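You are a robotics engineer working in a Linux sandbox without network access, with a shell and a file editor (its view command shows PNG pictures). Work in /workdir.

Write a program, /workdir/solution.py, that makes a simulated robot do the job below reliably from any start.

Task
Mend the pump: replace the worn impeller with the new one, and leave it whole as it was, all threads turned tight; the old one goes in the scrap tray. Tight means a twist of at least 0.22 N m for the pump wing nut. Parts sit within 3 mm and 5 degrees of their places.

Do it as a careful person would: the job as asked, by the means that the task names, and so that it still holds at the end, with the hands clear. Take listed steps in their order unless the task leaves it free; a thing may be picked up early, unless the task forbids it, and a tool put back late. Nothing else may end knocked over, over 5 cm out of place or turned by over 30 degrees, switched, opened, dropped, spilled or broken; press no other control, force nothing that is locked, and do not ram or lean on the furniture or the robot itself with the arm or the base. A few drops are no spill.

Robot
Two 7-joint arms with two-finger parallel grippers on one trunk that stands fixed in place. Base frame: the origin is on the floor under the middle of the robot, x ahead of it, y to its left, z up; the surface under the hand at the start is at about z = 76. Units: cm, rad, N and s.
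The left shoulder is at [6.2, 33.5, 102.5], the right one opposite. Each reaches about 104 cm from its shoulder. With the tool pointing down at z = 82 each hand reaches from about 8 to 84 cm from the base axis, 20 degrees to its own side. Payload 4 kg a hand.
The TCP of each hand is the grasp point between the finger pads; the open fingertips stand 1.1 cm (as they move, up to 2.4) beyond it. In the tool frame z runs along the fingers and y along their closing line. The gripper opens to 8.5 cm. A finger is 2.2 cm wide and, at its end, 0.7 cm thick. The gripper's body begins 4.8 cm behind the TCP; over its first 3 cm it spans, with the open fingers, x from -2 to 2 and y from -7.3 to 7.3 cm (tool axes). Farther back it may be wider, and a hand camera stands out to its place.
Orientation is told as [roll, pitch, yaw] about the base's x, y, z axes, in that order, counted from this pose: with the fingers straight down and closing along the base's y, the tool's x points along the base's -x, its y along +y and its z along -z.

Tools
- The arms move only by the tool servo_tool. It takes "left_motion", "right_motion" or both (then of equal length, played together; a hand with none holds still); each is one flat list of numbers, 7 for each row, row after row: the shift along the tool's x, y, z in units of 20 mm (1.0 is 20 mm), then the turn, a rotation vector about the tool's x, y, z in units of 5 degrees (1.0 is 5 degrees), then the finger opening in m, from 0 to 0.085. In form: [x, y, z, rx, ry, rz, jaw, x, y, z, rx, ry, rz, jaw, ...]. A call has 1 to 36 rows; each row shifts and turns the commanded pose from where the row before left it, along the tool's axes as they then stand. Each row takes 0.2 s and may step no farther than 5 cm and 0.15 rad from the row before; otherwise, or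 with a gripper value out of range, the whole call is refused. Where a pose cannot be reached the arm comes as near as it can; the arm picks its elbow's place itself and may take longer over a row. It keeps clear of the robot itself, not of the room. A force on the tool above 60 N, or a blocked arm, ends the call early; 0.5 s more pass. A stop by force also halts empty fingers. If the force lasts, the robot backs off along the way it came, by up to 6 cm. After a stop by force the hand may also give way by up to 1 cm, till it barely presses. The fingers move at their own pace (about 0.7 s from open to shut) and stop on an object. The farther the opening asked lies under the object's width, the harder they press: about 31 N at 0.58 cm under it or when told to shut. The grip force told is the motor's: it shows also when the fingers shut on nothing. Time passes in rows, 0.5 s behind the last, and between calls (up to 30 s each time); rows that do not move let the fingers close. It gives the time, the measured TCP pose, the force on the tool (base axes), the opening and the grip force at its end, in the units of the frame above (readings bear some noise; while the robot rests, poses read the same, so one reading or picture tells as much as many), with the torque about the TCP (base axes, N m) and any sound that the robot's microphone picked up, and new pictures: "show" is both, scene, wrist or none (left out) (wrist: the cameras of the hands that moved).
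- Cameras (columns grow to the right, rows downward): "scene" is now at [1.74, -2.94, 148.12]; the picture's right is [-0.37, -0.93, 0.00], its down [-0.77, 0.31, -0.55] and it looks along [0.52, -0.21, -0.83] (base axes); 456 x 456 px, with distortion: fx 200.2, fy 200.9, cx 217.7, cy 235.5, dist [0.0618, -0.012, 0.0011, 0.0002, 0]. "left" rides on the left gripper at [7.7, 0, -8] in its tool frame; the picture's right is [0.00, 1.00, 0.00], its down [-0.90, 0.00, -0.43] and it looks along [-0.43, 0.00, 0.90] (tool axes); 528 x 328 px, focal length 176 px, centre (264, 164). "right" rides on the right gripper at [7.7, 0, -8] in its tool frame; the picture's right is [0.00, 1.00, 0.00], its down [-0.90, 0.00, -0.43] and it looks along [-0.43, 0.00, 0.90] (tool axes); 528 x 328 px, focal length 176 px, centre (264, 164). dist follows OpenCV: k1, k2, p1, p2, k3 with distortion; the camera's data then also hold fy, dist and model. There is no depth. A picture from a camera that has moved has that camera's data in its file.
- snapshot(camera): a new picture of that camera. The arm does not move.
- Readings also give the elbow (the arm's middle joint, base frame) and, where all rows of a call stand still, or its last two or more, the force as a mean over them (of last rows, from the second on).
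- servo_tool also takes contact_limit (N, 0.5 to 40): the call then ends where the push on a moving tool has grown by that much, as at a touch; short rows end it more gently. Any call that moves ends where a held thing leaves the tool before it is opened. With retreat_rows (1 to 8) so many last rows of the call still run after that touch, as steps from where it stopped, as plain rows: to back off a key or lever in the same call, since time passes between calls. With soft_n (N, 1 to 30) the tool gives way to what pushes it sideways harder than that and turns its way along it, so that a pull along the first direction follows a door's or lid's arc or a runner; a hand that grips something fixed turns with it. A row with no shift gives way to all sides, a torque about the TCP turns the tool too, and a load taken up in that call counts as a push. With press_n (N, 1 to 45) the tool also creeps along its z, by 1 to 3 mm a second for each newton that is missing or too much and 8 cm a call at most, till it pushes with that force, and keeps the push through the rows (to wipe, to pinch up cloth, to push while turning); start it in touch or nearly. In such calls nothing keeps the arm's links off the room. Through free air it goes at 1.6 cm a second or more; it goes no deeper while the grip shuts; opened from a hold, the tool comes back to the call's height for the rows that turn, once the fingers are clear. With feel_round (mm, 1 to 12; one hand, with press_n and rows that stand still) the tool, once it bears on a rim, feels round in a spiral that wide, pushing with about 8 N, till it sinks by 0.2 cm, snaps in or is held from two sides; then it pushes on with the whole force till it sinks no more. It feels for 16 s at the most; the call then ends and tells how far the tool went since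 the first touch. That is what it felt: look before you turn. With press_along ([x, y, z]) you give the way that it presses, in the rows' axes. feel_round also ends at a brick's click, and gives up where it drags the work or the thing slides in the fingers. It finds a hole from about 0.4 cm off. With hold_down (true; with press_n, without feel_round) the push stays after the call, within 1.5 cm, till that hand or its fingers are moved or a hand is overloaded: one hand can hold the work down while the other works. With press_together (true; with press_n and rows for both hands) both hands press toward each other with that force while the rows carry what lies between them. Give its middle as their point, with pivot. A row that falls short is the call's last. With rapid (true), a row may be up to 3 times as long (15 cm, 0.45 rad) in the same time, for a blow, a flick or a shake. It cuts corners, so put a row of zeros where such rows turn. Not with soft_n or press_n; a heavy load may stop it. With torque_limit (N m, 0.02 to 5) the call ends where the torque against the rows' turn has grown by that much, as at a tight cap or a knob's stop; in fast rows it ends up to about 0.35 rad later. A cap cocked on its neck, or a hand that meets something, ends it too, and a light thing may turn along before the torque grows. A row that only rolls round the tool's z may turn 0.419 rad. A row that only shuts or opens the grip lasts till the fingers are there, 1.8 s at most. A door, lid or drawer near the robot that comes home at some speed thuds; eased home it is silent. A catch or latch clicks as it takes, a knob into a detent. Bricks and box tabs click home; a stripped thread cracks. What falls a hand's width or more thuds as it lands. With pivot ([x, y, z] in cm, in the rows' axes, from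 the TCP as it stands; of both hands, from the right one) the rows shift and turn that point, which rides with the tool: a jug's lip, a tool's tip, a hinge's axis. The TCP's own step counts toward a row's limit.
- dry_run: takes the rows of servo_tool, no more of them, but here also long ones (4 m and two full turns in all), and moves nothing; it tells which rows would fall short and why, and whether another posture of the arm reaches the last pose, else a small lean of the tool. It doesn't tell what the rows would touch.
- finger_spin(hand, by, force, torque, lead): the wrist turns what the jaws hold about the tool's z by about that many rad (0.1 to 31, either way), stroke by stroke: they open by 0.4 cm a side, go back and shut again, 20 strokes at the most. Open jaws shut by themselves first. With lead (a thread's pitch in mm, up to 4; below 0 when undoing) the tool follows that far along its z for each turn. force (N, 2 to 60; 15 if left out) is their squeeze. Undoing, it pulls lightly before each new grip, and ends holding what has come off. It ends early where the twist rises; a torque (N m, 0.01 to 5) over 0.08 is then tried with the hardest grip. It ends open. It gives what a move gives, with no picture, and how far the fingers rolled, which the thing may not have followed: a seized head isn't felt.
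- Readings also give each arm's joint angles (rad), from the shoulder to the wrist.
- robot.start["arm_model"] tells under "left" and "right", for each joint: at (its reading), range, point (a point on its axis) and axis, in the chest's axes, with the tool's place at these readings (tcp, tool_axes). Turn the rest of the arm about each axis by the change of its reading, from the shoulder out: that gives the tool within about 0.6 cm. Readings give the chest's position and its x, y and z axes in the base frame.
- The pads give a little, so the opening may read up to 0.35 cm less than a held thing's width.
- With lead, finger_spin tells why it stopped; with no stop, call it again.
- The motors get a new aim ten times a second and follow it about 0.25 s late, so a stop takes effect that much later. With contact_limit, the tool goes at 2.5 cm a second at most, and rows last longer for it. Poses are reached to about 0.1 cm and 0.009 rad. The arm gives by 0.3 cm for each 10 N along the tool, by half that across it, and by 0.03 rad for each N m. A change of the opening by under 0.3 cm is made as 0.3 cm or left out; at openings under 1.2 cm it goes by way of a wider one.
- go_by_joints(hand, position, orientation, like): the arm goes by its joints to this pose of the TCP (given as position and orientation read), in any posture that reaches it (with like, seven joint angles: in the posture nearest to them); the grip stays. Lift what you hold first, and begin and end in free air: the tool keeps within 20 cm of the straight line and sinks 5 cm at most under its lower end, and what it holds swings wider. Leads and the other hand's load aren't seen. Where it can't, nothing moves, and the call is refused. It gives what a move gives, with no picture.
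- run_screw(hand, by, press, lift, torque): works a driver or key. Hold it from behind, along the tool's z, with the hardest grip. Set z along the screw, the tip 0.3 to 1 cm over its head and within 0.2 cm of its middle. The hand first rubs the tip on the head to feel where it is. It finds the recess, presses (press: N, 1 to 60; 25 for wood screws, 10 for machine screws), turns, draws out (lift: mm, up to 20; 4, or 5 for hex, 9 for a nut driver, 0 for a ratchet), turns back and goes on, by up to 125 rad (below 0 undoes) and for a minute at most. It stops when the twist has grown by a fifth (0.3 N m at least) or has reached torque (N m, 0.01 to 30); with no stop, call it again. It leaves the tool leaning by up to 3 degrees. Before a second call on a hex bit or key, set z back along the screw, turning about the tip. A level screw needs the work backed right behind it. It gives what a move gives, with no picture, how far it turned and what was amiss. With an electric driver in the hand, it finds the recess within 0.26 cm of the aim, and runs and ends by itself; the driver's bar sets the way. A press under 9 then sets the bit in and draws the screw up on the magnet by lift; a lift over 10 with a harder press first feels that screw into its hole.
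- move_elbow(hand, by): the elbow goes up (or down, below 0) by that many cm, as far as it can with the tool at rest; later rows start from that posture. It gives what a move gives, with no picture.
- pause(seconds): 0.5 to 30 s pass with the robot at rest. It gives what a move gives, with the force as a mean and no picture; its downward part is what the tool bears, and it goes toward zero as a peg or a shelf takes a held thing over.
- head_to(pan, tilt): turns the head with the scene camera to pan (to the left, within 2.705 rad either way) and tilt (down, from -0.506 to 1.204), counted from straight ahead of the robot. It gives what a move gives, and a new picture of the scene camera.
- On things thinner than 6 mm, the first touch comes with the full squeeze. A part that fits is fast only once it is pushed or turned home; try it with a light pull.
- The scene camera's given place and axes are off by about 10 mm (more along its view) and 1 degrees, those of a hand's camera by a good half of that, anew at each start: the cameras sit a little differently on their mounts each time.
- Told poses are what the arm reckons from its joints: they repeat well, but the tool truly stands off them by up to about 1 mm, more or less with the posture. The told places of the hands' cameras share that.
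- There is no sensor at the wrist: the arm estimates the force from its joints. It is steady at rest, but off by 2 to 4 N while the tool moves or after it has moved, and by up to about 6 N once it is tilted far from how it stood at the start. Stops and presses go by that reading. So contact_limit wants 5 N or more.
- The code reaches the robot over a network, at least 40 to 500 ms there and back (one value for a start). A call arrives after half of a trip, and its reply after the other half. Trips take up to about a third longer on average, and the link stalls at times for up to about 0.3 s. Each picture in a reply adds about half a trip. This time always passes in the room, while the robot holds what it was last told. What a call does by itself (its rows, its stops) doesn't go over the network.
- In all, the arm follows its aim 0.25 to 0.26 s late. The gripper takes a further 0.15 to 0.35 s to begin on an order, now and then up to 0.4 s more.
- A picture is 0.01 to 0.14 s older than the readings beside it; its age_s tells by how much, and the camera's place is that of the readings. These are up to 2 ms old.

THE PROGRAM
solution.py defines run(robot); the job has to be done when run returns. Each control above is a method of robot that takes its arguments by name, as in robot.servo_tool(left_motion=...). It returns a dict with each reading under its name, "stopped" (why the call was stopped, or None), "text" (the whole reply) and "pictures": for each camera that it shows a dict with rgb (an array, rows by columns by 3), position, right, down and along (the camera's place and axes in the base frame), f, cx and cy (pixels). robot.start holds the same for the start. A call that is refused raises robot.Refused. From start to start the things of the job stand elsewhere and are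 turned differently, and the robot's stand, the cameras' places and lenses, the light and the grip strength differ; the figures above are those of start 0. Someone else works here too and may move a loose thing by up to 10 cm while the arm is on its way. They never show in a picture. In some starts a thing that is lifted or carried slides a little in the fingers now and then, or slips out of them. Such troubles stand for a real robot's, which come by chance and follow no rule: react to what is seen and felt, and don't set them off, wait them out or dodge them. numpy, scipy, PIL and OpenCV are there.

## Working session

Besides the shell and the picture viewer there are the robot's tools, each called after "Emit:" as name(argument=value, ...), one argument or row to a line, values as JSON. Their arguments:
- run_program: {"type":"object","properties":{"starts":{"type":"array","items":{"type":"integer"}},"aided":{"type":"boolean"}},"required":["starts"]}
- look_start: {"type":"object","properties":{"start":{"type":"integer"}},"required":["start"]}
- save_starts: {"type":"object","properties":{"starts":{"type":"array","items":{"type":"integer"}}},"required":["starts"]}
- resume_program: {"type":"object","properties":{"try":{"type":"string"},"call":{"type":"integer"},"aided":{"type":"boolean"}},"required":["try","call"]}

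Start 0 reads:
t: 0.0
left_position: [54.27, 2.53, 107.6]
left_orientation: [0.0, 0.0, 0.0]
left_force: [0.0, 0.0, 0.1]
left_wrist_torque: [0.03, -0.01, 0.01]
left_width: 8.51
left_gripper_force: 0.1
left_joint angles: [0.476, 0.67, -0.213, 0.817, 0.131, 1.663, 2.51]
left_elbow: [29.41, 21.5, 135.5]
right_position: [33.52, -31.45, 120.4]
right_orientation: [0.0, 0.0, 0.001]
right_force: [0.0, -0.1, 0.0]
right_wrist_torque: [0.02, -0.01, 0.0]
right_width: 8.51
right_gripper_force: 0.1
right_joint angles: [1.852, -0.494, 1.009, 1.447, 0.443, 1.939, 2.409]
right_elbow: [12.2, -51.51, 139.81]
chest position: [0.01, -0.0, 102.47]
chest axes: [[1.0, -0.0002, 0.0], [0.0002, 1.0, 0.0], [0.0, 0.0, 1.0]]
head pan, tilt: [-0.38, 0.983]
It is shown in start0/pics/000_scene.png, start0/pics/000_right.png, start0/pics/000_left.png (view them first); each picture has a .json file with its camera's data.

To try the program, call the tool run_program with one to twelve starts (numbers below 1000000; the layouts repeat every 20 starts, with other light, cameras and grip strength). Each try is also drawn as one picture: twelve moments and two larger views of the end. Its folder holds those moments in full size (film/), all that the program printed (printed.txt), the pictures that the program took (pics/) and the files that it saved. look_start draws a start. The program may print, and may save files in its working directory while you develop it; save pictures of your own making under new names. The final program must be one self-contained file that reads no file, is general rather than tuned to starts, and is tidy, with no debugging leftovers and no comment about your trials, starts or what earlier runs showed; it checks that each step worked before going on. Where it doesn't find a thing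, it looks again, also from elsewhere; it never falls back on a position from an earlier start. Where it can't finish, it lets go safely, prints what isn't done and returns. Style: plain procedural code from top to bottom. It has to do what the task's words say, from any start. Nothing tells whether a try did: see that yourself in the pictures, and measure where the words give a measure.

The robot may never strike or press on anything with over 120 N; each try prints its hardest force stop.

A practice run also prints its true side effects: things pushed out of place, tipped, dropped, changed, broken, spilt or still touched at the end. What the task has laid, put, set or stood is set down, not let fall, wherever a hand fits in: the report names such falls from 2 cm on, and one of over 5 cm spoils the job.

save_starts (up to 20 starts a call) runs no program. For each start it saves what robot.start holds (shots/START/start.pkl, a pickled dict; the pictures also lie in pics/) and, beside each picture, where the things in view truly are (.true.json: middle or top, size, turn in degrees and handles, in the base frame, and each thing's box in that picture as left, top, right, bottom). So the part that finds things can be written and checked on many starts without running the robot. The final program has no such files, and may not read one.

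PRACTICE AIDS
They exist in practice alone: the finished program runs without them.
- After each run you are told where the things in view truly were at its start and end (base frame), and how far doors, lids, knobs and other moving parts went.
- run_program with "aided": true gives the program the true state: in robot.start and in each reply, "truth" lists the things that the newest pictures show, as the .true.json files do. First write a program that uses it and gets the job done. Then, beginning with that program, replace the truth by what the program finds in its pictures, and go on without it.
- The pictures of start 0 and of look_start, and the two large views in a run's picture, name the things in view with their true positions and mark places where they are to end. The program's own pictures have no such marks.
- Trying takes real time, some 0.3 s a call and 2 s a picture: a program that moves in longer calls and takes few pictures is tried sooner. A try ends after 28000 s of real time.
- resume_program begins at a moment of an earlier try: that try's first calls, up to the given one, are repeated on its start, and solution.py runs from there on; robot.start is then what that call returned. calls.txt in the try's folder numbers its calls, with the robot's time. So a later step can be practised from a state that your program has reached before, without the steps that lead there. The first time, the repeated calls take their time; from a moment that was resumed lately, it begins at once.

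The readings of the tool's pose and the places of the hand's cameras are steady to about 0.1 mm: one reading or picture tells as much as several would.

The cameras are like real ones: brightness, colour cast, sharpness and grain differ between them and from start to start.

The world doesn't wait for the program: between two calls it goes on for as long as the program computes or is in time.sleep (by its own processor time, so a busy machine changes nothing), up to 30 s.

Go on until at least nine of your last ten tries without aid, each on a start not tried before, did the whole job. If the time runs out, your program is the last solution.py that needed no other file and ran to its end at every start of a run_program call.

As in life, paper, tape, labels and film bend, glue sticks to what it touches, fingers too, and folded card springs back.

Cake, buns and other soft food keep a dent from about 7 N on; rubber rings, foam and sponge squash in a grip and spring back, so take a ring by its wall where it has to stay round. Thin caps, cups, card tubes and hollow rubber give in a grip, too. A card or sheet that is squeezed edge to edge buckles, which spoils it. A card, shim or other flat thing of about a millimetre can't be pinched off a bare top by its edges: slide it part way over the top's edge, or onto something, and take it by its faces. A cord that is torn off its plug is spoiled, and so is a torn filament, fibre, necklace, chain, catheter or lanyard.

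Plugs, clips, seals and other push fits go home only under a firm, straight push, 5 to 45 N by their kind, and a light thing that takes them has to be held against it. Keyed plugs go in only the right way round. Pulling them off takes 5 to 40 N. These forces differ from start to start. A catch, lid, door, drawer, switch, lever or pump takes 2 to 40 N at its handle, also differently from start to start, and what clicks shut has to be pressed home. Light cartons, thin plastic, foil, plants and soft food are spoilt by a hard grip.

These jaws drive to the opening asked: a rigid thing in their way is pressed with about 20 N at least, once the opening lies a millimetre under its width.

```bash
cd /workdir; ls -laR . | head -50; cat start0/pics/*.json; nproc; free -g; python3 -c "import cv2, scipy, numpy; print(cv2.__version__, scipy.__version__, numpy.__version__)"
```

```text
.:
total 16
drwxr-xr-x  4 agent agent 4096 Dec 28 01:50 .
drwxr-xr-x 22 root  root  4096 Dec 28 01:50 ..
drwxr-xr-x  2 agent agent 4096 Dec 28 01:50 pics
drwxr-xr-x  3 agent agent 4096 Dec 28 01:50 start0

./pics:
total 8
drwxr-xr-x 2 agent agent 4096 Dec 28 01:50 .
drwxr-xr-x 4 agent agent 4096 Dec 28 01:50 ..

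./start0:
total 12
drwxr-xr-x 3 agent agent 4096 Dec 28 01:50 .
drwxr-xr-x 4 agent agent 4096 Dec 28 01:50 ..
drwxr-xr-x 2 agent agent 4096 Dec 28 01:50 pics

./start0/pics:
total 792
drwxr-xr-x 2 agent agent   4096 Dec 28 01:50 .
drwxr-xr-x 3 agent agent   4096 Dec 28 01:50 ..
-rw-r--r-- 1 agent agent    193 Jan  1  1970 000_left.json
-rw-r--r-- 1 agent agent 265971 Jan  1  1970 000_left.png
-rw-r--r-- 1 agent agent    194 Jan  1  1970 000_right.json
-rw-r--r-- 1 agent agent 227926 Jan  1  1970 000_right.png
-rw-r--r-- 1 agent agent    272 Jan  1  1970 000_scene.json
-rw-r--r-- 1 agent agent 294690 Jan  1  1970 000_scene.png
{"position": [46.56, 2.56, 115.56], "right": [-0.0001, 1.0, 0.0004], "down": [0.9023, -0.0001, 0.4311], "along": [0.4311, 0.0004, -0.9023], "f": 176.0, "cx": 264.0, "cy": 164.0, "age_s": 0.027}{"position": [25.84, -31.56, 128.42], "right": [0.0007, 1.0, 0.0016], "down": [0.9023, -0.0013, 0.4309], "along": [0.4309, 0.0012, -0.9023], "f": 176.0, "cx": 264.0, "cy": 164.0, "age_s": 0.028}{"position": [1.74, -2.94, 148.12], "right": [-0.3713, -0.9285, 0.0], "down": [-0.7725, 0.3089, -0.5549], "along": [0.5152, -0.206, -0.8319], "f": 200.2, "cx": 217.7, "cy": 235.5, "fy": 200.9, "dist": [0.0618, -0.012, 0.0011, 0.0002, 0], "model": "radial", "age_s": 0.026}2
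               total        used        free      shared  buff/cache   available
Mem:               3           0           3           0           0           3
Swap:              0           0           0
4.12.0 1.16.1 2.3.5
```

View /workdir/start0/pics/000_scene.png

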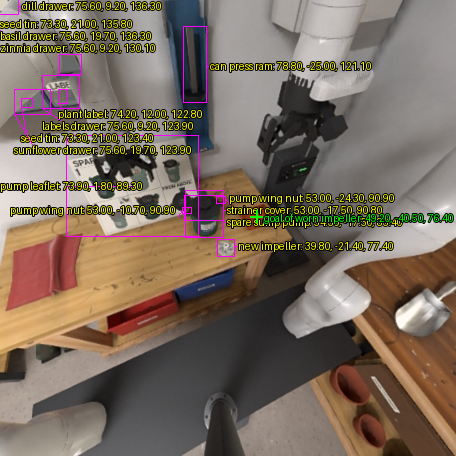

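View /workdir/start0/pics/000_right.png

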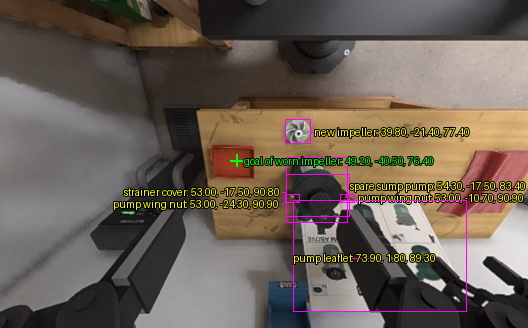

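View /workdir/start0/pics/000_left.png

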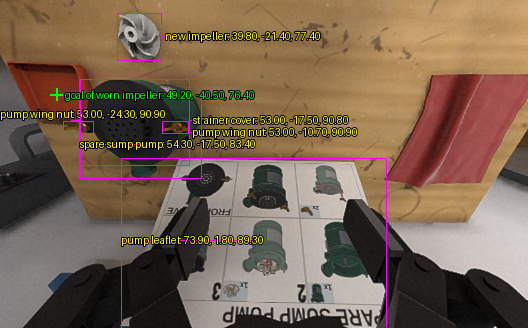

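Emit:
save_starts(
  starts=[0,1,2,3,4,5,6,7,8,9,10,11,12,13,14,15,16,17,18,19],
)

```text
shots/0: start.pkl, pics/000_scene.true.json, pics/000_right.true.json, pics/000_left.true.json
shots/1: start.pkl, pics/000_scene.true.json, pics/000_right.true.json, pics/000_left.true.json
shots/2: start.pkl, pics/000_scene.true.json, pics/000_right.true.json, pics/000_left.true.json
shots/3: start.pkl, pics/000_scene.true.json, pics/000_right.true.json, pics/000_left.true.json
shots/4: start.pkl, pics/000_scene.true.json, pics/000_right.true.json, pics/000_left.true.json
shots/5: start.pkl, pics/000_scene.true.json, pics/000_right.true.json, pics/000_left.true.json
shots/6: start.pkl, pics/000_scene.true.json, pics/000_right.true.json, pics/000_left.true.json
shots/7: start.pkl, pics/000_scene.true.json, pics/000_right.true.json, pics/000_left.true.json
shots/8: start.pkl, pics/000_scene.true.json, pics/000_right.true.json, pics/000_left.true.json
shots/9: start.pkl, pics/000_scene.true.json, pics/000_right.true.json, pics/000_left.true.json
shots/10: start.pkl, pics/000_scene.true.json, pics/000_right.true.json, pics/000_left.true.json
shots/11: start.pkl, pics/000_scene.true.json, pics/000_right.true.json, pics/000_left.true.json
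shots/12: start.pkl, pics/000_scene.true.json, pics/000_right.true.json, pics/000_left.true.json
shots/13: start.pkl, pics/000_scene.true.json, pics/000_right.true.json, pics/000_left.true.json
shots/14: start.pkl, pics/000_scene.true.json, pics/000_right.true.json, pics/000_left.true.json
shots/15: start.pkl, pics/000_scene.true.json, pics/000_right.true.json, pics/000_left.true.json
shots/16: start.pkl, pics/000_scene.true.json, pics/000_right.true.json, pics/000_left.true.json
shots/17: start.pkl, pics/000_scene.true.json, pics/000_right.true.json, pics/000_left.true.json
shots/18: start.pkl, pics/000_scene.true.json, pics/000_right.true.json, pics/000_left.true.json
shots/19: start.pkl, pics/000_scene.true.json, pics/000_right.true.json, pics/000_left.true.json
```

```bash
cd /workdir; ls -R shots/0; cat shots/0/pics/000_right.true.json; echo; cat shots/0/pics/000_scene.true.json; echo; python3 -c "
import pickle
s=pickle.load(open('shots/0/start.pkl','rb'))
for k,v in s.items():
    if k=='pictures':
        for c,p in v.items(): print(c,{a:(b.shape if a=='rgb' else b) for a,b in p.items()})
    else: print(k,repr(v))
"
```

```text
shots/0:
pics
start.pkl

shots/0/pics:
000_left.json
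000_left.png
000_left.true.json
000_right.json
000_right.png
000_right.true.json
000_scene.json
000_scene.png
000_scene.true.json
{"time_s": 0.0, "things": [{"name": "new impeller", "centre": [39.8, -21.4, 77.4], "size": [7.2, 7.2, 2.8], "yaw": -78.0, "tilt": 0, "foot_top_z": [76.0, 78.8], "box": [285, 119, 310, 143]}, {"name": "strainer cover", "centre": [53.0, -17.5, 90.8], "size": [15.8, 12.4, 2.6], "yaw": -90.0, "tilt": 0, "foot_top_z": [89.5, 92.1], "box": [286, 174, 349, 216]}, {"name": "pump wing nut", "centre": [53.0, -10.7, 90.9], "size": [3.5, 1.3, 1.8], "yaw": -90.0, "tilt": 0, "foot_top_z": [90.0, 91.8], "box": [340, 194, 354, 202]}, {"name": "pump wing nut", "centre": [53.0, -24.3, 90.9], "size": [3.5, 1.3, 1.8], "yaw": -90.0, "tilt": 0, "foot_top_z": [90.0, 91.8], "box": [285, 194, 299, 202]}, {"name": "scrap tray", "top": [49.2, -40.5, 76.4], "size": [12.0, 9.4], "yaw": 88.0}, {"name": "plant label", "centre": [74.2, 12.0, 122.8], "size": [1.6, 8.2, 0.2], "yaw": -87.0, "tilt": 0, "foot_top_z": [122.7, 122.9]}, {"name": "labels drawer", "centre": [75.6, 9.2, 123.9], "handles": [[67.3, 9.2, 123.8]], "moves": "slides", "axis": [-1.0, 0.0, 0.0], "now": 0.0, "shut_open": [0.0, 11.2]}, {"name": "pump leaflet", "centre": [73.9, 1.8, 89.3], "size": [42.0, 19.3, 26.5], "yaw": -91.0, "tilt": 0, "foot_top_z": [76.0, 102.5], "box": [293, 200, 466, 311]}, {"name": "seed tin", "centre": [73.3, 21.0, 123.4], "size": [4.6, 6.2, 1.4], "yaw": -87.0, "tilt": 0, "foot_top_z": [122.7, 124.1]}, {"name": "zinnia drawer", "centre": [75.6, 9.2, 130.1], "handles": [[67.3, 9.2, 130.0]], "moves": "slides", "axis": [-1.0, 0.0, 0.0], "now": 0.0, "shut_open": [0.0, 11.2]}, {"name": "sunflower drawer", "centre": [75.6, 19.7, 123.9], "handles": [[67.3, 19.7, 123.8]], "moves": "slides", "axis":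 [-1.0, 0.0, 0.0], "now": 0.0, "shut_open": [0.0, 11.2]}, {"name": "spare sump pump", "centre": [54.3, -17.5, 83.4], "size": [15.8, 15.0, 14.8], "yaw": -90.0, "tilt": 0, "foot_top_z": [76.0, 90.8], "box": [286, 157, 347, 222]}, {"name": "dill drawer", "centre": [75.6, 9.2, 136.3], "handles": [[67.3, 9.2, 136.2]], "moves": "slides", "axis": [-1.0, 0.0, 0.0], "now": -0.0, "shut_open": [0.0, 11.2]}, {"name": "seed tin", "centre": [73.3, 21.0, 135.8], "size": [4.6, 6.2, 1.4], "yaw": -91.0, "tilt": 0, "foot_top_z": [135.1, 136.5]}, {"name": "can press ram", "centre": [78.8, -25.0, 121.1], "moves": "slides", "axis": [0.0, 0.0, -1.0], "now": -0.0, "shut_open": [0.0, 13.0]}, {"name": "basil drawer", "centre": [75.6, 19.7, 136.3], "handles": [[67.3, 19.7, 136.2]], "moves": "slides", "axis": [-1.0, 0.0, 0.0], "now": -0.0, "shut_open": [0.0, 11.2]}]}
{"time_s": 0.0, "things": [{"name": "new impeller", "centre": [39.8, -21.4, 77.4], "size": [7.2, 7.2, 2.8], "yaw": -78.0, "tilt": 0, "foot_top_z": [76.0, 78.8], "box": [217, 239, 234, 256]}, {"name": "strainer cover", "centre": [53.0, -17.5, 90.8], "size": [15.8, 12.4, 2.6], "yaw": -90.0, "tilt": 0, "foot_top_z": [89.5, 92.1], "box": [184, 195, 223, 220]}, {"name": "pump wing nut", "centre": [53.0, -10.7, 90.9], "size": [3.5, 1.3, 1.8], "yaw": -90.0, "tilt": 0, "foot_top_z": [90.0, 91.8], "box": [182, 207, 191, 213]}, {"name": "pump wing nut", "centre": [53.0, -24.3, 90.9], "size": [3.5, 1.3, 1.8], "yaw": -90.0, "tilt": 0, "foot_top_z": [90.0, 91.8], "box": [216, 196, 225, 203]}, {"name": "scrap tray", "top": [49.2, -40.5, 76.4], "size": [12.0, 9.4], "yaw": 88.0}, {"name": "plant label", "centre": [74.2, 12.0, 122.8], "size": [1.6, 8.2, 0.2], "yaw": -87.0, "tilt": 0, "foot_top_z": [122.7, 122.9], "box": [58, 89, 67, 103]}, {"name": "labels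 drawer", "centre": [75.6, 9.2, 123.9], "handles": [[67.3, 9.2, 123.8]], "moves": "slides", "axis": [-1.0, 0.0, 0.0], "now": 0.0, "shut_open": [0.0, 11.2], "box": [42, 75, 79, 108]}, {"name": "pump leaflet", "centre": [73.9, 1.8, 89.3], "size": [42.0, 19.3, 26.5], "yaw": -91.0, "tilt": 0, "foot_top_z": [76.0, 102.5], "box": [66, 135, 198, 236]}, {"name": "seed tin", "centre": [73.3, 21.0, 123.4], "size": [4.6, 6.2, 1.4], "yaw": -87.0, "tilt": 0, "foot_top_z": [122.7, 124.1], "box": [21, 98, 32, 107]}, {"name": "zinnia drawer", "centre": [75.6, 9.2, 130.1], "handles": [[67.3, 9.2, 130.0]], "moves": "slides", "axis": [-1.0, 0.0, 0.0], "now": 0.0, "shut_open": [0.0, 11.2], "box": [59, 54, 81, 74]}, {"name": "sunflower drawer", "centre": [75.6, 19.7, 123.9], "handles": [[67.3, 19.7, 123.8]], "moves": "slides", "axis": [-1.0, 0.0, 0.0], "now": 0.0, "shut_open": [0.0, 11.2], "box": [14, 89, 50, 114]}, {"name": "spare sump pump", "centre": [54.3, -17.5, 83.4], "size": [15.8, 15.0, 14.8], "yaw": -90.0, "tilt": 0, "foot_top_z": [76.0, 90.8], "box": [185, 190, 223, 237]}, {"name": "dill drawer", "centre": [75.6, 9.2, 136.3], "handles": [[67.3, 9.2, 136.2]], "moves": "slides", "axis": [-1.0, 0.0, 0.0], "now": -0.0, "shut_open": [0.0, 11.2], "box": [-15, -8, 18, 14]}, {"name": "seed tin", "centre": [73.3, 21.0, 135.8], "size": [4.6, 6.2, 1.4], "yaw": -91.0, "tilt": 0, "foot_top_z": [135.1, 136.5], "box": [-25, 17, -18, 26]}, {"name": "can press ram", "centre": [78.8, -25.0, 121.1], "moves": "slides", "axis": [0.0, 0.0, -1.0], "now": -0.0, "shut_open": [0.0, 13.0], "box": [183, 26, 206, 102]}, {"name": "basil drawer", "centre": [75.6, 19.7, 136.3], "handles": [[67.3, 19.7, 136.2]], "moves": "slides", "axis": [-1.0, 0.0, 0.0], "now": -0.0, "shut_open": [0.0, 11.2], "box": [-26, -7, -8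, 25]}]}
stopped None
text 't: 0.0\nleft_position: [54.27, 2.53, 107.6]\nleft_orientation: [0.0, 0.0, 0.0]\nleft_force: [0.0, 0.0, 0.1]\nleft_wrist_torque: [0.03, -0.01, 0.01]\nleft_width: 8.51\nleft_gripper_force: 0.1\nleft_joint angles: [0.476, 0.67, -0.213, 0.817, 0.131, 1.663, 2.51]\nleft_elbow: [29.41, 21.5, 135.5]\nright_position: [33.52, -31.45, 120.4]\nright_orientation: [0.0, 0.0, 0.001]\nright_force: [0.0, -0.1, 0.0]\nright_wrist_torque: [0.02, -0.01, 0.0]\nright_width: 8.51\nright_gripper_force: 0.1\nright_joint angles: [1.852, -0.494, 1.009, 1.447, 0.443, 1.939, 2.409]\nright_elbow: [12.2, -51.51, 139.81]\nchest position: [0.01, -0.0, 102.47]\nchest axes: [[1.0, -0.0002, 0.0], [0.0002, 1.0, 0.0], [0.0, 0.0, 1.0]]\nhead pan, tilt: [-0.38, 0.983]'
t 0.0
left_position [54.27, 2.53, 107.6]
left_orientation [0.0, 0.0, 0.0]
left_force [0.0, 0.0, 0.1]
left_wrist_torque [0.03, -0.01, 0.01]
left_width 8.51
left_gripper_force 0.1
left_joint angles [0.476, 0.67, -0.213, 0.817, 0.131, 1.663, 2.51]
left_elbow [29.41, 21.5, 135.5]
right_position [33.52, -31.45, 120.4]
right_orientation [0.0, 0.0, 0.001]
right_force [0.0, -0.1, 0.0]
right_wrist_torque [0.02, -0.01, 0.0]
right_width 8.51
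right_gripper_force 0.1
right_joint angles [1.852, -0.494, 1.009, 1.447, 0.443, 1.939, 2.409]
right_elbow [12.2, -51.51, 139.81]
chest position [0.01, -0.0, 102.47]
chest axes [[1.0, -0.0002, 0.0], [0.0002, 1.0, 0.0], [0.0, 0.0, 1.0]]
head pan, tilt [-0.38, 0.983]
scene {'position': array([  1.74,  -2.94, 148.12]), 'right': array([-0.3713, -0.9285,  0.    ]), 'down': array([-0.7725,  0.3089, -0.5549]), 'along': array([ 0.5152, -0.206 , -0.8319]), 'f': 200.2, 'cx': 217.7, 'cy': 235.5, 'fy': 200.9, 'dist': array([ 0.0618, -0.012 ,  0.0011,  0.0002,  0.    ]), 'model': 'radial', 'age_s': 0.026, 'rgb': (456, 456, 3)}
right {'position': array([ 25.84, -31.56, 128.42]), 'right': array([7.0e-04, 1.0e+00, 1.6e-03]), 'down': array([ 0.9023, -0.0013,  0.4309]), 'along': array([ 0.4309,  0.0012, -0.9023]), 'f': 176.0, 'cx': 264.0, 'cy': 164.0, 'age_s': 0.028, 'rgb': (328, 528, 3)}
left {'position': array([ 46.56,   2.56, 115.56]), 'right': array([-1.e-04,  1.e+00,  4.e-04]), 'down': array([ 9.023e-01, -1.000e-04,  4.311e-01]), 'along': array([ 4.311e-01,  4.000e-04, -9.023e-01]), 'f': 176.0, 'cx': 264.0, 'cy': 164.0, 'age_s': 0.027, 'rgb': (328, 528, 3)}
arm_model {'left': {'at': [0.47595, 0.67073, -0.21276, 0.81647, 0.1316, 1.664, 2.51048], 'range': [[-3.05433, 3.05433], [-2.19911, 2.19911], [-3.05433, 3.05433], [0.03491, 2.53073], [-3.05433, 3.05433], [-2.04204, 2.04204], [-3.05433, 3.05433]], 'point': [[6.0, 33.0, -12.84], [6.25, 33.48, 0.0], [18.16, 28.05, 16.48], [29.4, 21.56, 33.05], [45.78, 8.8, 35.08], [54.28, 2.57, 36.08], [54.27, 2.54, 19.33]], 'axis': [[0.0, 0.0, -1.0], [0.4582, 0.8888, 0.0], [0.5524, -0.2848, 0.7834], [0.5949, 0.793, -0.1312], [0.8038, -0.5875, 0.0937], [0.5902, 0.8073, -0.0005], [0.0002, -0.0008, -1.0]], 'slides': [False, False, False, False, False, False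, False], 'tcp': [54.28, 2.53, 5.13], 'tool_axes': [[-1.0, 0.0001, -0.0002], [0.0001, 1.0, -0.0008], [0.0002, -0.0008, -1.0]]}, 'right': {'at': [1.85092, -0.49375, 1.0081, 1.4467, 0.44384, 1.93836, 2.40873], 'range': [[-3.05433, 3.05433], [-2.19911, 2.19911], [-3.05433, 3.05433], [0.03491, 2.53073], [-3.05433, 3.05433], [-2.04204, 2.04204], [-3.05433, 3.05433]], 'point': [[6.0, -33.0, -12.84], [6.52, -32.85, 0.0], [9.89, -42.26, 18.53], [12.19, -51.48, 37.31], [26.19, -38.11, 45.06], [33.53, -31.49, 48.87], [33.52, -31.47, 32.13]], 'axis': [[0.0, 0.0, 1.0], [-0.961, -0.2766, 0.0], [-0.1311, 0.4554, -0.8806], [-0.7186, 0.5682, 0.4008], [-0.6939, -0.6237, -0.3598], [-0.6686, 0.7436, 0.0003], [-0.0002, -0.0005, 1.0]], 'slides': [False, False, False, False, False, False, False], 'tcp': [33.52, -31.46, 17.92], 'tool_axes': [[-1.0, 0.0006, -0.0002], [0.0006, 1.0, 0.0005], [0.0002, 0.0005, -1.0]]}}
```

```bash
cd /workdir; mkdir -p dev; cat > dev/summ.py <<'E'
import json,pickle,glob
for i in range(20):
    s=pickle.load(open(f'shots/{i}/start.pkl','rb'))
    th={}
    for c in ['scene','left','right']:
        for t in json.load(open(f'shots/{i}/pics/000_{c}.true.json'))['things']:
            th[(t['name'],tuple(t.get('centre',t.get('top',[]))))]=t
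    print('---',i,s['left_position'],s['left_orientation'],s['right_position'],s['right_orientation'],s['head pan, tilt'],s['chest position'])
    for k,t in sorted(th.items()):
        if 'drawer' in k[0] or 'tin' in k[0] or 'label' in k[0]: continue
        print('   ',k,t.get('size'),t.get('yaw'),t.get('foot_top_z'))
E
python3 dev/summ.py
```

```text
--- 0 [54.27, 2.53, 107.6] [0.0, 0.0, 0.0] [33.52, -31.45, 120.4] [0.0, 0.0, 0.001] [-0.38, 0.983] [0.01, -0.0, 102.47]
    ('can press ram', (78.8, -25.0, 121.1)) None None None
    ('new impeller', (39.8, -21.4, 77.4)) [7.2, 7.2, 2.8] -78.0 [76.0, 78.8]
    ('pump leaflet', (73.9, 1.8, 89.3)) [42.0, 19.3, 26.5] -91.0 [76.0, 102.5]
    ('pump wing nut', (53.0, -24.3, 90.9)) [3.5, 1.3, 1.8] -90.0 [90.0, 91.8]
    ('pump wing nut', (53.0, -10.7, 90.9)) [3.5, 1.3, 1.8] -90.0 [90.0, 91.8]
    ('scrap tray', (49.2, -40.5, 76.4)) [12.0, 9.4] 88.0 None
    ('spare sump pump', (54.3, -17.5, 83.4)) [15.8, 15.0, 14.8] -90.0 [76.0, 90.8]
    ('strainer cover', (53.0, -17.5, 90.8)) [15.8, 12.4, 2.6] -90.0 [89.5, 92.1]
--- 1 [37.41, -3.9, 110.14] [-0.003, -0.002, -0.002] [32.18, -32.88, 119.26] [0.002, -0.002, 0.0] [-0.562, 0.977] [-0.01, -0.0, 102.48]
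    ('new impeller', (43.1, -39.8, 77.4)) [7.2, 7.2, 2.8] -123.0 [76.0, 78.8]
    ('pump wing nut', (53.0, -24.3, 90.9)) [3.5, 1.3, 1.8] -90.0 [90.0, 91.8]
    ('pump wing nut', (53.0, -10.7, 90.9)) [3.5, 1.3, 1.8] -90.0 [90.0, 91.8]
    ('scrap tray', (56.0, -36.6, 76.4)) [12.0, 9.4] -82.0 None
    ('spare sump pump', (54.3, -17.5, 83.4)) [15.8, 15.0, 14.8] -90.0 [76.0, 90.8]
    ('strainer cover', (53.0, -17.5, 90.8)) [15.8, 12.4, 2.6] -90.0 [89.5, 92.1]
--- 2 [54.36, -0.05, 107.64] [0.0, 0.0, 0.0] [35.81, -50.63, 116.76] [0.0, 0.0, 0.0] [-0.639, 0.913] [0.01, -0.01, 102.48]
    ('can press ram', (78.8, -35.0, 121.1)) None None None
    ('new impeller', (38.8, -35.6, 77.4)) [7.2, 7.2, 2.8] 56.0 [76.0, 78.8]
    ('pump leaflet', (73.8, -4.8, 89.3)) [42.0, 19.3, 26.5] -91.0 [76.0, 102.5]
    ('pump wing nut', (53.0, -34.3, 90.9)) [3.5, 1.3, 1.8] -90.0 [90.0, 91.8]
    ('pump wing nut', (53.0, -20.7, 90.9)) [3.5, 1.3, 1.8] -90.0 [90.0, 91.8]
    ('scrap tray', (54.2, -48.6, 76.4)) [12.0, 9.4] -93.0 None
    ('scrap tray', (54.2, -48.6, 77.1)) [13.0, 10.5, 2.2] -93.0 [76.0, 78.2]
    ('spare sump pump', (54.3, -27.5, 83.4)) [15.8, 15.0, 14.8] -90.0 [76.0, 90.8]
    ('strainer cover', (53.0, -27.5, 90.8)) [15.8, 12.4, 2.6] -90.0 [89.5, 92.1]
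--- 3 [45.8, -4.46, 115.03] [0.0, 0.0, 0.0] [34.04, -42.41, 119.18] [-0.002, -0.001, -0.002] [-0.363, 0.883] [-0.01, 0.0, 102.48]
    ('can press ram', (78.8, -25.0, 121.1)) None None None
    ('new impeller', (47.1, -42.7, 77.4)) [7.2, 7.2, 2.8] 2.0 [76.0, 78.8]
    ('pump leaflet', (74.1, 5.0, 89.3)) [42.0, 19.3, 26.5] -91.0 [76.0, 102.5]
    ('pump wing nut', (53.0, -24.3, 90.9)) [3.5, 1.3, 1.8] -90.0 [90.0, 91.8]
    ('pump wing nut', (53.0, -10.7, 90.9)) [3.5, 1.3, 1.8] -90.0 [90.0, 91.8]
    ('scrap tray', (62.9, -36.2, 76.4)) [12.0, 9.4] -66.0 None
    ('spare sump pump', (54.3, -17.5, 83.4)) [15.8, 15.0, 14.8] -90.0 [76.0, 90.8]
    ('strainer cover', (53.0, -17.5, 90.8)) [15.8, 12.4, 2.6] -90.0 [89.5, 92.1]
--- 4 [54.32, 1.44, 107.61] [0.0, 0.0, 0.0] [37.4, -39.42, 117.83] [-0.002, 0.002, 0.003] [-0.548, 0.846] [0.0, 0.01, 102.48]
    ('can press ram', (78.8, -25.0, 121.1)) None None None
    ('new impeller', (54.4, -42.6, 77.4)) [7.2, 7.2, 2.8] 158.0 [76.0, 78.8]
    ('pump leaflet', (73.6, 6.5, 89.3)) [42.0, 19.3, 26.5] -90.0 [76.0, 102.5]
    ('pump wing nut', (53.0, -24.3, 90.9)) [3.5, 1.3, 1.8] -90.0 [90.0, 91.8]
    ('pump wing nut', (53.0, -10.7, 90.9)) [3.5, 1.3, 1.8] -90.0 [90.0, 91.8]
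    ('scrap tray', (66.3, -33.9, 76.4)) [12.0, 9.4] -88.0 None
    ('spare sump pump', (54.3, -17.5, 83.4)) [15.8, 15.0, 14.8] -90.0 [76.0, 90.8]
    ('strainer cover', (53.0, -17.5, 90.8)) [15.8, 12.4, 2.6] -90.0 [89.5, 92.1]
--- 5 [54.33, 1.46, 107.66] [-0.002, -0.002, 0.0] [34.44, -30.57, 119.45] [-0.002, 0.0, -0.001] [-0.497, 0.817] [0.01, 0.0, 102.48]
    ('can press ram', (78.8, -25.0, 121.1)) None None None
    ('new impeller', (45.1, -37.5, 77.4)) [7.2, 7.2, 2.8] -118.0 [76.0, 78.8]
    ('pump leaflet', (73.7, 1.8, 89.3)) [42.0, 19.3, 26.5] -89.0 [76.0, 102.5]
    ('pump wing nut', (53.0, -24.3, 90.9)) [3.5, 1.3, 1.8] -90.0 [90.0, 91.8]
    ('pump wing nut', (53.0, -10.7, 90.9)) [3.5, 1.3, 1.8] -90.0 [90.0, 91.8]
    ('scrap tray', (71.9, -33.4, 76.4)) [12.0, 9.4] -54.0 None
    ('spare sump pump', (54.3, -17.5, 83.4)) [15.8, 15.0, 14.8] -90.0 [76.0, 90.8]
    ('strainer cover', (53.0, -17.5, 90.8)) [15.8, 12.4, 2.6] -90.0 [89.5, 92.1]
--- 6 [45.55, -6.74, 111.31] [0.0, 0.0, 0.0] [43.53, -46.88, 114.72] [0.0, 0.0, 0.0] [-0.511, 0.833] [-0.0, -0.01, 102.48]
    ('can press ram', (78.8, -30.0, 121.1)) None None None
    ('new impeller', (49.6, -42.3, 77.4)) [7.2, 7.2, 2.8] -62.0 [76.0, 78.8]
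    ('pump leaflet', (73.6, 1.5, 89.3)) [42.0, 19.3, 26.5] -90.0 [76.0, 102.5]
    ('pump wing nut', (53.0, -29.3, 90.9)) [3.5, 1.3, 1.8] -90.0 [90.0, 91.8]
    ('pump wing nut', (53.0, -15.7, 90.9)) [3.5, 1.3, 1.8] -90.0 [90.0, 91.8]
    ('scrap tray', (68.0, -41.2, 76.4)) [12.0, 9.4] -94.0 None
    ('spare sump pump', (54.3, -22.5, 83.4)) [15.8, 15.0, 14.8] -90.0 [76.0, 90.8]
    ('strainer cover', (53.0, -22.5, 90.8)) [15.8, 12.4, 2.6] -90.0 [89.5, 92.1]
--- 7 [37.23, 5.6, 116.69] [0.0, 0.0, 0.002] [37.32, -39.57, 119.31] [0.0, -0.002, 0.0] [-0.36, 1.035] [0.02, 0.0, 102.49]
    ('can press ram', (78.8, -25.0, 121.1)) None None None
    ('new impeller', (47.0, -2.9, 77.4)) [7.2, 7.2, 2.8] 24.0 [76.0, 78.8]
    ('pump wing nut', (53.0, -24.3, 90.9)) [3.5, 1.3, 1.8] -90.0 [90.0, 91.8]
    ('pump wing nut', (53.0, -10.7, 90.9)) [3.5, 1.3, 1.8] -90.0 [90.0, 91.8]
    ('scrap tray', (55.0, -39.2, 76.4)) [12.0, 9.4] -115.0 None
    ('spare sump pump', (54.3, -17.5, 83.4)) [15.8, 15.0, 14.8] -90.0 [76.0, 90.8]
    ('strainer cover', (53.0, -17.5, 90.8)) [15.8, 12.4, 2.6] -90.0 [89.5, 92.1]
--- 8 [45.97, -1.55, 115.0] [-0.002, -0.002, 0.0] [32.85, -32.17, 120.58] [0.0, 0.0, -0.002] [-0.41, 0.759] [0.0, -0.01, 102.47]
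    ('can press ram', (78.8, -25.0, 121.1)) None None None
    ('new impeller', (41.8, -35.7, 77.4)) [7.2, 7.2, 2.8] 36.0 [76.0, 78.8]
    ('pump wing nut', (53.0, -24.3, 90.9)) [3.5, 1.3, 1.8] -90.0 [90.0, 91.8]
    ('pump wing nut', (53.0, -10.7, 90.9)) [3.5, 1.3, 1.8] -90.0 [90.0, 91.8]
    ('scrap tray', (67.9, -35.1, 76.4)) [12.0, 9.4] -97.0 None
    ('spare sump pump', (54.3, -17.5, 83.4)) [15.8, 15.0, 14.8] -90.0 [76.0, 90.8]
    ('strainer cover', (53.0, -17.5, 90.8)) [15.8, 12.4, 2.6] -90.0 [89.5, 92.1]
--- 9 [54.22, -3.76, 107.64] [0.0, 0.0, 0.0] [39.22, -48.95, 113.1] [0.0, -0.002, 0.0] [-0.504, 0.948] [0.01, 0.01, 102.48]
    ('can press ram', (78.8, -25.0, 121.1)) None None None
    ('new impeller', (37.6, -20.8, 77.4)) [7.2, 7.2, 2.8] 116.0 [76.0, 78.8]
    ('pump leaflet', (74.0, 5.8, 89.3)) [42.0, 19.3, 26.5] -90.0 [76.0, 102.5]
    ('pump wing nut', (53.0, -24.3, 90.9)) [3.5, 1.3, 1.8] -90.0 [90.0, 91.8]
    ('pump wing nut', (53.0, -10.7, 90.9)) [3.5, 1.3, 1.8] -90.0 [90.0, 91.8]
    ('scrap tray', (52.8, -38.9, 76.4)) [12.0, 9.4] -115.0 None
    ('scrap tray', (52.8, -38.9, 77.1)) [13.0, 10.5, 2.2] -115.0 [76.0, 78.2]
    ('spare sump pump', (54.3, -17.5, 83.4)) [15.8, 15.0, 14.8] -90.0 [76.0, 90.8]
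    ('strainer cover', (53.0, -17.5, 90.8)) [15.8, 12.4, 2.6] -90.0 [89.5, 92.1]
--- 10 [45.98, 0.06, 115.31] [-0.001, -0.002, 0.0] [42.84, -45.76, 114.93] [-0.002, 0.0, 0.0] [-0.386, 0.853] [-0.01, -0.0, 102.48]
    ('can press ram', (78.8, -25.0, 121.1)) None None None
    ('new impeller', (51.5, -32.9, 77.4)) [7.2, 7.2, 2.8] 72.0 [76.0, 78.8]
    ('pump leaflet', (73.6, 6.5, 89.3)) [42.0, 19.3, 26.5] -90.0 [76.0, 102.5]
    ('pump wing nut', (53.0, -24.3, 90.9)) [3.5, 1.3, 1.8] -90.0 [90.0, 91.8]
    ('pump wing nut', (53.0, -10.7, 90.9)) [3.5, 1.3, 1.8] -90.0 [90.0, 91.8]
    ('scrap tray', (69.7, -30.9, 76.4)) [12.0, 9.4] -99.0 None
    ('spare sump pump', (54.3, -17.5, 83.4)) [15.8, 15.0, 14.8] -90.0 [76.0, 90.8]
    ('strainer cover', (53.0, -17.5, 90.8)) [15.8, 12.4, 2.6] -90.0 [89.5, 92.1]
--- 11 [54.3, -2.75, 107.64] [0.0, 0.0, 0.0] [43.39, -45.22, 110.86] [0.0, 0.0, 0.002] [-0.33, 0.918] [-0.01, 0.0, 102.46]
    ('can press ram', (78.8, -25.0, 121.1)) None None None
    ('new impeller', (39.6, -21.7, 77.4)) [7.2, 7.2, 2.8] -60.0 [76.0, 78.8]
    ('pump leaflet', (73.6, 6.5, 89.3)) [42.0, 19.3, 26.5] -90.0 [76.0, 102.5]
    ('pump wing nut', (53.0, -24.3, 90.9)) [3.5, 1.3, 1.8] -90.0 [90.0, 91.8]
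    ('pump wing nut', (53.0, -10.7, 90.9)) [3.5, 1.3, 1.8] -90.0 [90.0, 91.8]
    ('scrap tray', (73.3, -27.8, 76.4)) [12.0, 9.4] -90.0 None
    ('spare sump pump', (54.3, -17.5, 83.4)) [15.8, 15.0, 14.8] -90.0 [76.0, 90.8]
    ('strainer cover', (53.0, -17.5, 90.8)) [15.8, 12.4, 2.6] -90.0 [89.5, 92.1]
--- 12 [54.31, -1.62, 107.61] [0.0, 0.0, 0.0] [40.46, -36.34, 115.74] [0.001, -0.002, -0.002] [-0.365, 0.873] [0.01, 0.03, 102.48]
    ('can press ram', (78.8, -25.0, 121.1)) None None None
    ('new impeller', (48.3, -39.0, 77.4)) [7.2, 7.2, 2.8] -74.0 [76.0, 78.8]
    ('pump leaflet', (73.6, 6.5, 89.3)) [42.0, 19.3, 26.5] -90.0 [76.0, 102.5]
    ('pump wing nut', (53.0, -24.3, 90.9)) [3.5, 1.3, 1.8] -90.0 [90.0, 91.8]
    ('pump wing nut', (53.0, -10.7, 90.9)) [3.5, 1.3, 1.8] -90.0 [90.0, 91.8]
    ('scrap tray', (63.7, -37.0, 76.4)) [12.0, 9.4] 77.0 None
    ('spare sump pump', (54.3, -17.5, 83.4)) [15.8, 15.0, 14.8] -90.0 [76.0, 90.8]
    ('strainer cover', (53.0, -17.5, 90.8)) [15.8, 12.4, 2.6] -90.0 [89.5, 92.1]
--- 13 [54.15, -3.92, 107.64] [0.0, 0.0, -0.002] [39.87, -42.4, 109.78] [0.002, 0.0, 0.0] [-0.389, 0.89] [-0.0, -0.01, 102.45]
    ('can press ram', (78.8, -25.0, 121.1)) None None None
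    ('new impeller', (42.1, -39.5, 77.4)) [7.2, 7.2, 2.8] 138.0 [76.0, 78.8]
    ('pump leaflet', (73.7, 3.6, 89.3)) [42.0, 19.3, 26.5] -91.0 [76.0, 102.5]
    ('pump wing nut', (53.0, -24.3, 90.9)) [3.5, 1.3, 1.8] -90.0 [90.0, 91.8]
    ('pump wing nut', (53.0, -10.7, 90.9)) [3.5, 1.3, 1.8] -90.0 [90.0, 91.8]
    ('scrap tray', (71.2, -28.9, 76.4)) [12.0, 9.4] -69.0 None
    ('spare sump pump', (54.3, -17.5, 83.4)) [15.8, 15.0, 14.8] -90.0 [76.0, 90.8]
    ('strainer cover', (53.0, -17.5, 90.8)) [15.8, 12.4, 2.6] -90.0 [89.5, 92.1]
--- 14 [45.49, -6.7, 107.71] [-0.004, -0.001, 0.0] [32.48, -43.56, 119.79] [0.0, 0.0, 0.0] [-0.642, 0.866] [0.0, -0.0, 102.49]
    ('can press ram', (78.8, -30.0, 121.1)) None None None
    ('new impeller', (45.4, -37.3, 77.4)) [7.2, 7.2, 2.8] 45.0 [76.0, 78.8]
    ('pump leaflet', (73.0, 0.1, 89.3)) [42.0, 19.3, 26.5] -90.0 [76.0, 102.5]
    ('pump wing nut', (53.0, -29.3, 90.9)) [3.5, 1.3, 1.8] -90.0 [90.0, 91.8]
    ('pump wing nut', (53.0, -15.7, 90.9)) [3.5, 1.3, 1.8] -90.0 [90.0, 91.8]
    ('scrap tray', (60.4, -45.3, 76.4)) [12.0, 9.4] -83.0 None
    ('spare sump pump', (54.3, -22.5, 83.4)) [15.8, 15.0, 14.8] -90.0 [76.0, 90.8]
    ('strainer cover', (53.0, -22.5, 90.8)) [15.8, 12.4, 2.6] -90.0 [89.5, 92.1]
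--- 15 [46.0, -0.46, 115.66] [0.0, 0.0, 0.0] [36.49, -40.22, 117.65] [0.0, 0.0, 0.002] [-0.386, 0.803] [-0.01, 0.02, 102.47]
    ('new impeller', (54.8, -33.7, 77.4)) [7.2, 7.2, 2.8] 110.0 [76.0, 78.8]
    ('pump wing nut', (53.0, -24.3, 90.9)) [3.5, 1.3, 1.8] -90.0 [90.0, 91.8]
    ('pump wing nut', (53.0, -10.7, 90.9)) [3.5, 1.3, 1.8] -90.0 [90.0, 91.8]
    ('scrap tray', (72.4, -32.2, 76.4)) [12.0, 9.4] -94.0 None
    ('spare sump pump', (54.3, -17.5, 83.4)) [15.8, 15.0, 14.8] -90.0 [76.0, 90.8]
    ('strainer cover', (53.0, -17.5, 90.8)) [15.8, 12.4, 2.6] -90.0 [89.5, 92.1]
--- 16 [54.3, -0.44, 110.58] [0.0, 0.002, 0.0] [40.64, -47.73, 115.39] [0.0, -0.002, 0.002] [-0.319, 0.881] [-0.0, 0.0, 102.49]
    ('can press ram', (78.8, -25.0, 121.1)) None None None
    ('new impeller', (50.0, -35.7, 77.4)) [7.2, 7.2, 2.8] -166.0 [76.0, 78.8]
    ('pump leaflet', (73.6, 6.5, 89.3)) [42.0, 19.3, 26.5] -90.0 [76.0, 102.5]
    ('pump wing nut', (53.0, -24.3, 90.9)) [3.5, 1.3, 1.8] -90.0 [90.0, 91.8]
    ('pump wing nut', (53.0, -10.7, 90.9)) [3.5, 1.3, 1.8] -90.0 [90.0, 91.8]
    ('scrap tray', (66.4, -34.5, 76.4)) [12.0, 9.4] -81.0 None
    ('spare sump pump', (54.3, -17.5, 83.4)) [15.8, 15.0, 14.8] -90.0 [76.0, 90.8]
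    ('strainer cover', (53.0, -17.5, 90.8)) [15.8, 12.4, 2.6] -90.0 [89.5, 92.1]
--- 17 [54.22, -2.34, 107.63] [0.0, 0.0, -0.002] [44.0, -57.15, 110.91] [0.0, -0.002, 0.0] [-0.595, 0.812] [-0.0, 0.0, 102.49]
    ('can press ram', (78.8, -30.0, 121.1)) None None None
    ('new impeller', (39.7, -41.7, 77.4)) [7.2, 7.2, 2.8] -166.0 [76.0, 78.8]
    ('pump leaflet', (74.1, -0.8, 89.3)) [42.0, 19.3, 26.5] -90.0 [76.0, 102.5]
    ('pump wing nut', (53.0, -29.3, 90.9)) [3.5, 1.3, 1.8] -90.0 [90.0, 91.8]
    ('pump wing nut', (53.0, -15.7, 90.9)) [3.5, 1.3, 1.8] -90.0 [90.0, 91.8]
    ('scrap tray', (54.1, -41.0, 76.4)) [12.0, 9.4] -72.0 None
    ('scrap tray', (54.1, -41.0, 77.1)) [13.0, 10.5, 2.2] -72.0 [76.0, 78.2]
    ('spare sump pump', (54.3, -22.5, 83.4)) [15.8, 15.0, 14.8] -90.0 [76.0, 90.8]
    ('strainer cover', (53.0, -22.5, 90.8)) [15.8, 12.4, 2.6] -90.0 [89.5, 92.1]
--- 18 [54.29, 2.81, 107.58] [0.0, 0.0, 0.0] [41.47, -43.11, 115.04] [0.0, 0.0, -0.002] [-0.393, 0.841] [-0.0, 0.0, 102.48]
    ('can press ram', (78.8, -25.0, 121.1)) None None None
    ('new impeller', (47.3, -34.7, 77.4)) [7.2, 7.2, 2.8] -87.0 [76.0, 78.8]
    ('pump leaflet', (73.6, 6.1, 89.3)) [42.0, 19.3, 26.5] -91.0 [76.0, 102.5]
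    ('pump wing nut', (53.0, -24.3, 90.9)) [3.5, 1.3, 1.8] -90.0 [90.0, 91.8]
    ('pump wing nut', (53.0, -10.7, 90.9)) [3.5, 1.3, 1.8] -90.0 [90.0, 91.8]
    ('scrap tray', (62.6, -37.5, 76.4)) [12.0, 9.4] -56.0 None
    ('spare sump pump', (54.3, -17.5, 83.4)) [15.8, 15.0, 14.8] -90.0 [76.0, 90.8]
    ('strainer cover', (53.0, -17.5, 90.8)) [15.8, 12.4, 2.6] -90.0 [89.5, 92.1]
--- 19 [54.0, -6.04, 107.59] [0.0, 0.0, 0.0] [40.37, -44.33, 111.87] [0.0, 0.0, 0.0] [-0.531, 0.859] [-0.0, -0.0, 102.48]
    ('can press ram', (78.8, -30.0, 121.1)) None None None
    ('new impeller', (41.7, -43.2, 77.4)) [7.2, 7.2, 2.8] 95.0 [76.0, 78.8]
    ('pump leaflet', (73.3, 3.3, 89.3)) [42.0, 19.3, 26.5] -89.0 [76.0, 102.5]
    ('pump wing nut', (53.0, -29.3, 90.9)) [3.5, 1.3, 1.8] -90.0 [90.0, 91.8]
    ('pump wing nut', (53.0, -15.7, 90.9)) [3.5, 1.3, 1.8] -90.0 [90.0, 91.8]
    ('scrap tray', (63.7, -42.0, 76.4)) [12.0, 9.4] -75.0 None
    ('spare sump pump', (54.3, -22.5, 83.4)) [15.8, 15.0, 14.8] -90.0 [76.0, 90.8]
    ('strainer cover', (53.0, -22.5, 90.8)) [15.8, 12.4, 2.6] -90.0 [89.5, 92.1]
```

```bash
cd /workdir; python3 -c "
import cv2,numpy as np
im=cv2.imread('shots/0/pics/000_left.png'); cv2.imwrite('dev/a.png',cv2.resize(im,None,fx=3,fy=3,interpolation=cv2.INTER_CUBIC))
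ims=[cv2.imread(f'shots/{i}/pics/000_scene.png') for i in range(20)]
cv2.imwrite('dev/b.png',np.vstack([np.hstack(ims[r*4:r*4+4]) for r in range(3)]))
cv2.imwrite('dev/c.png',np.vstack([np.hstack(ims[r*4:r*4+4]) for r in range(3,5)]))
"
```

```text
(no output)
```

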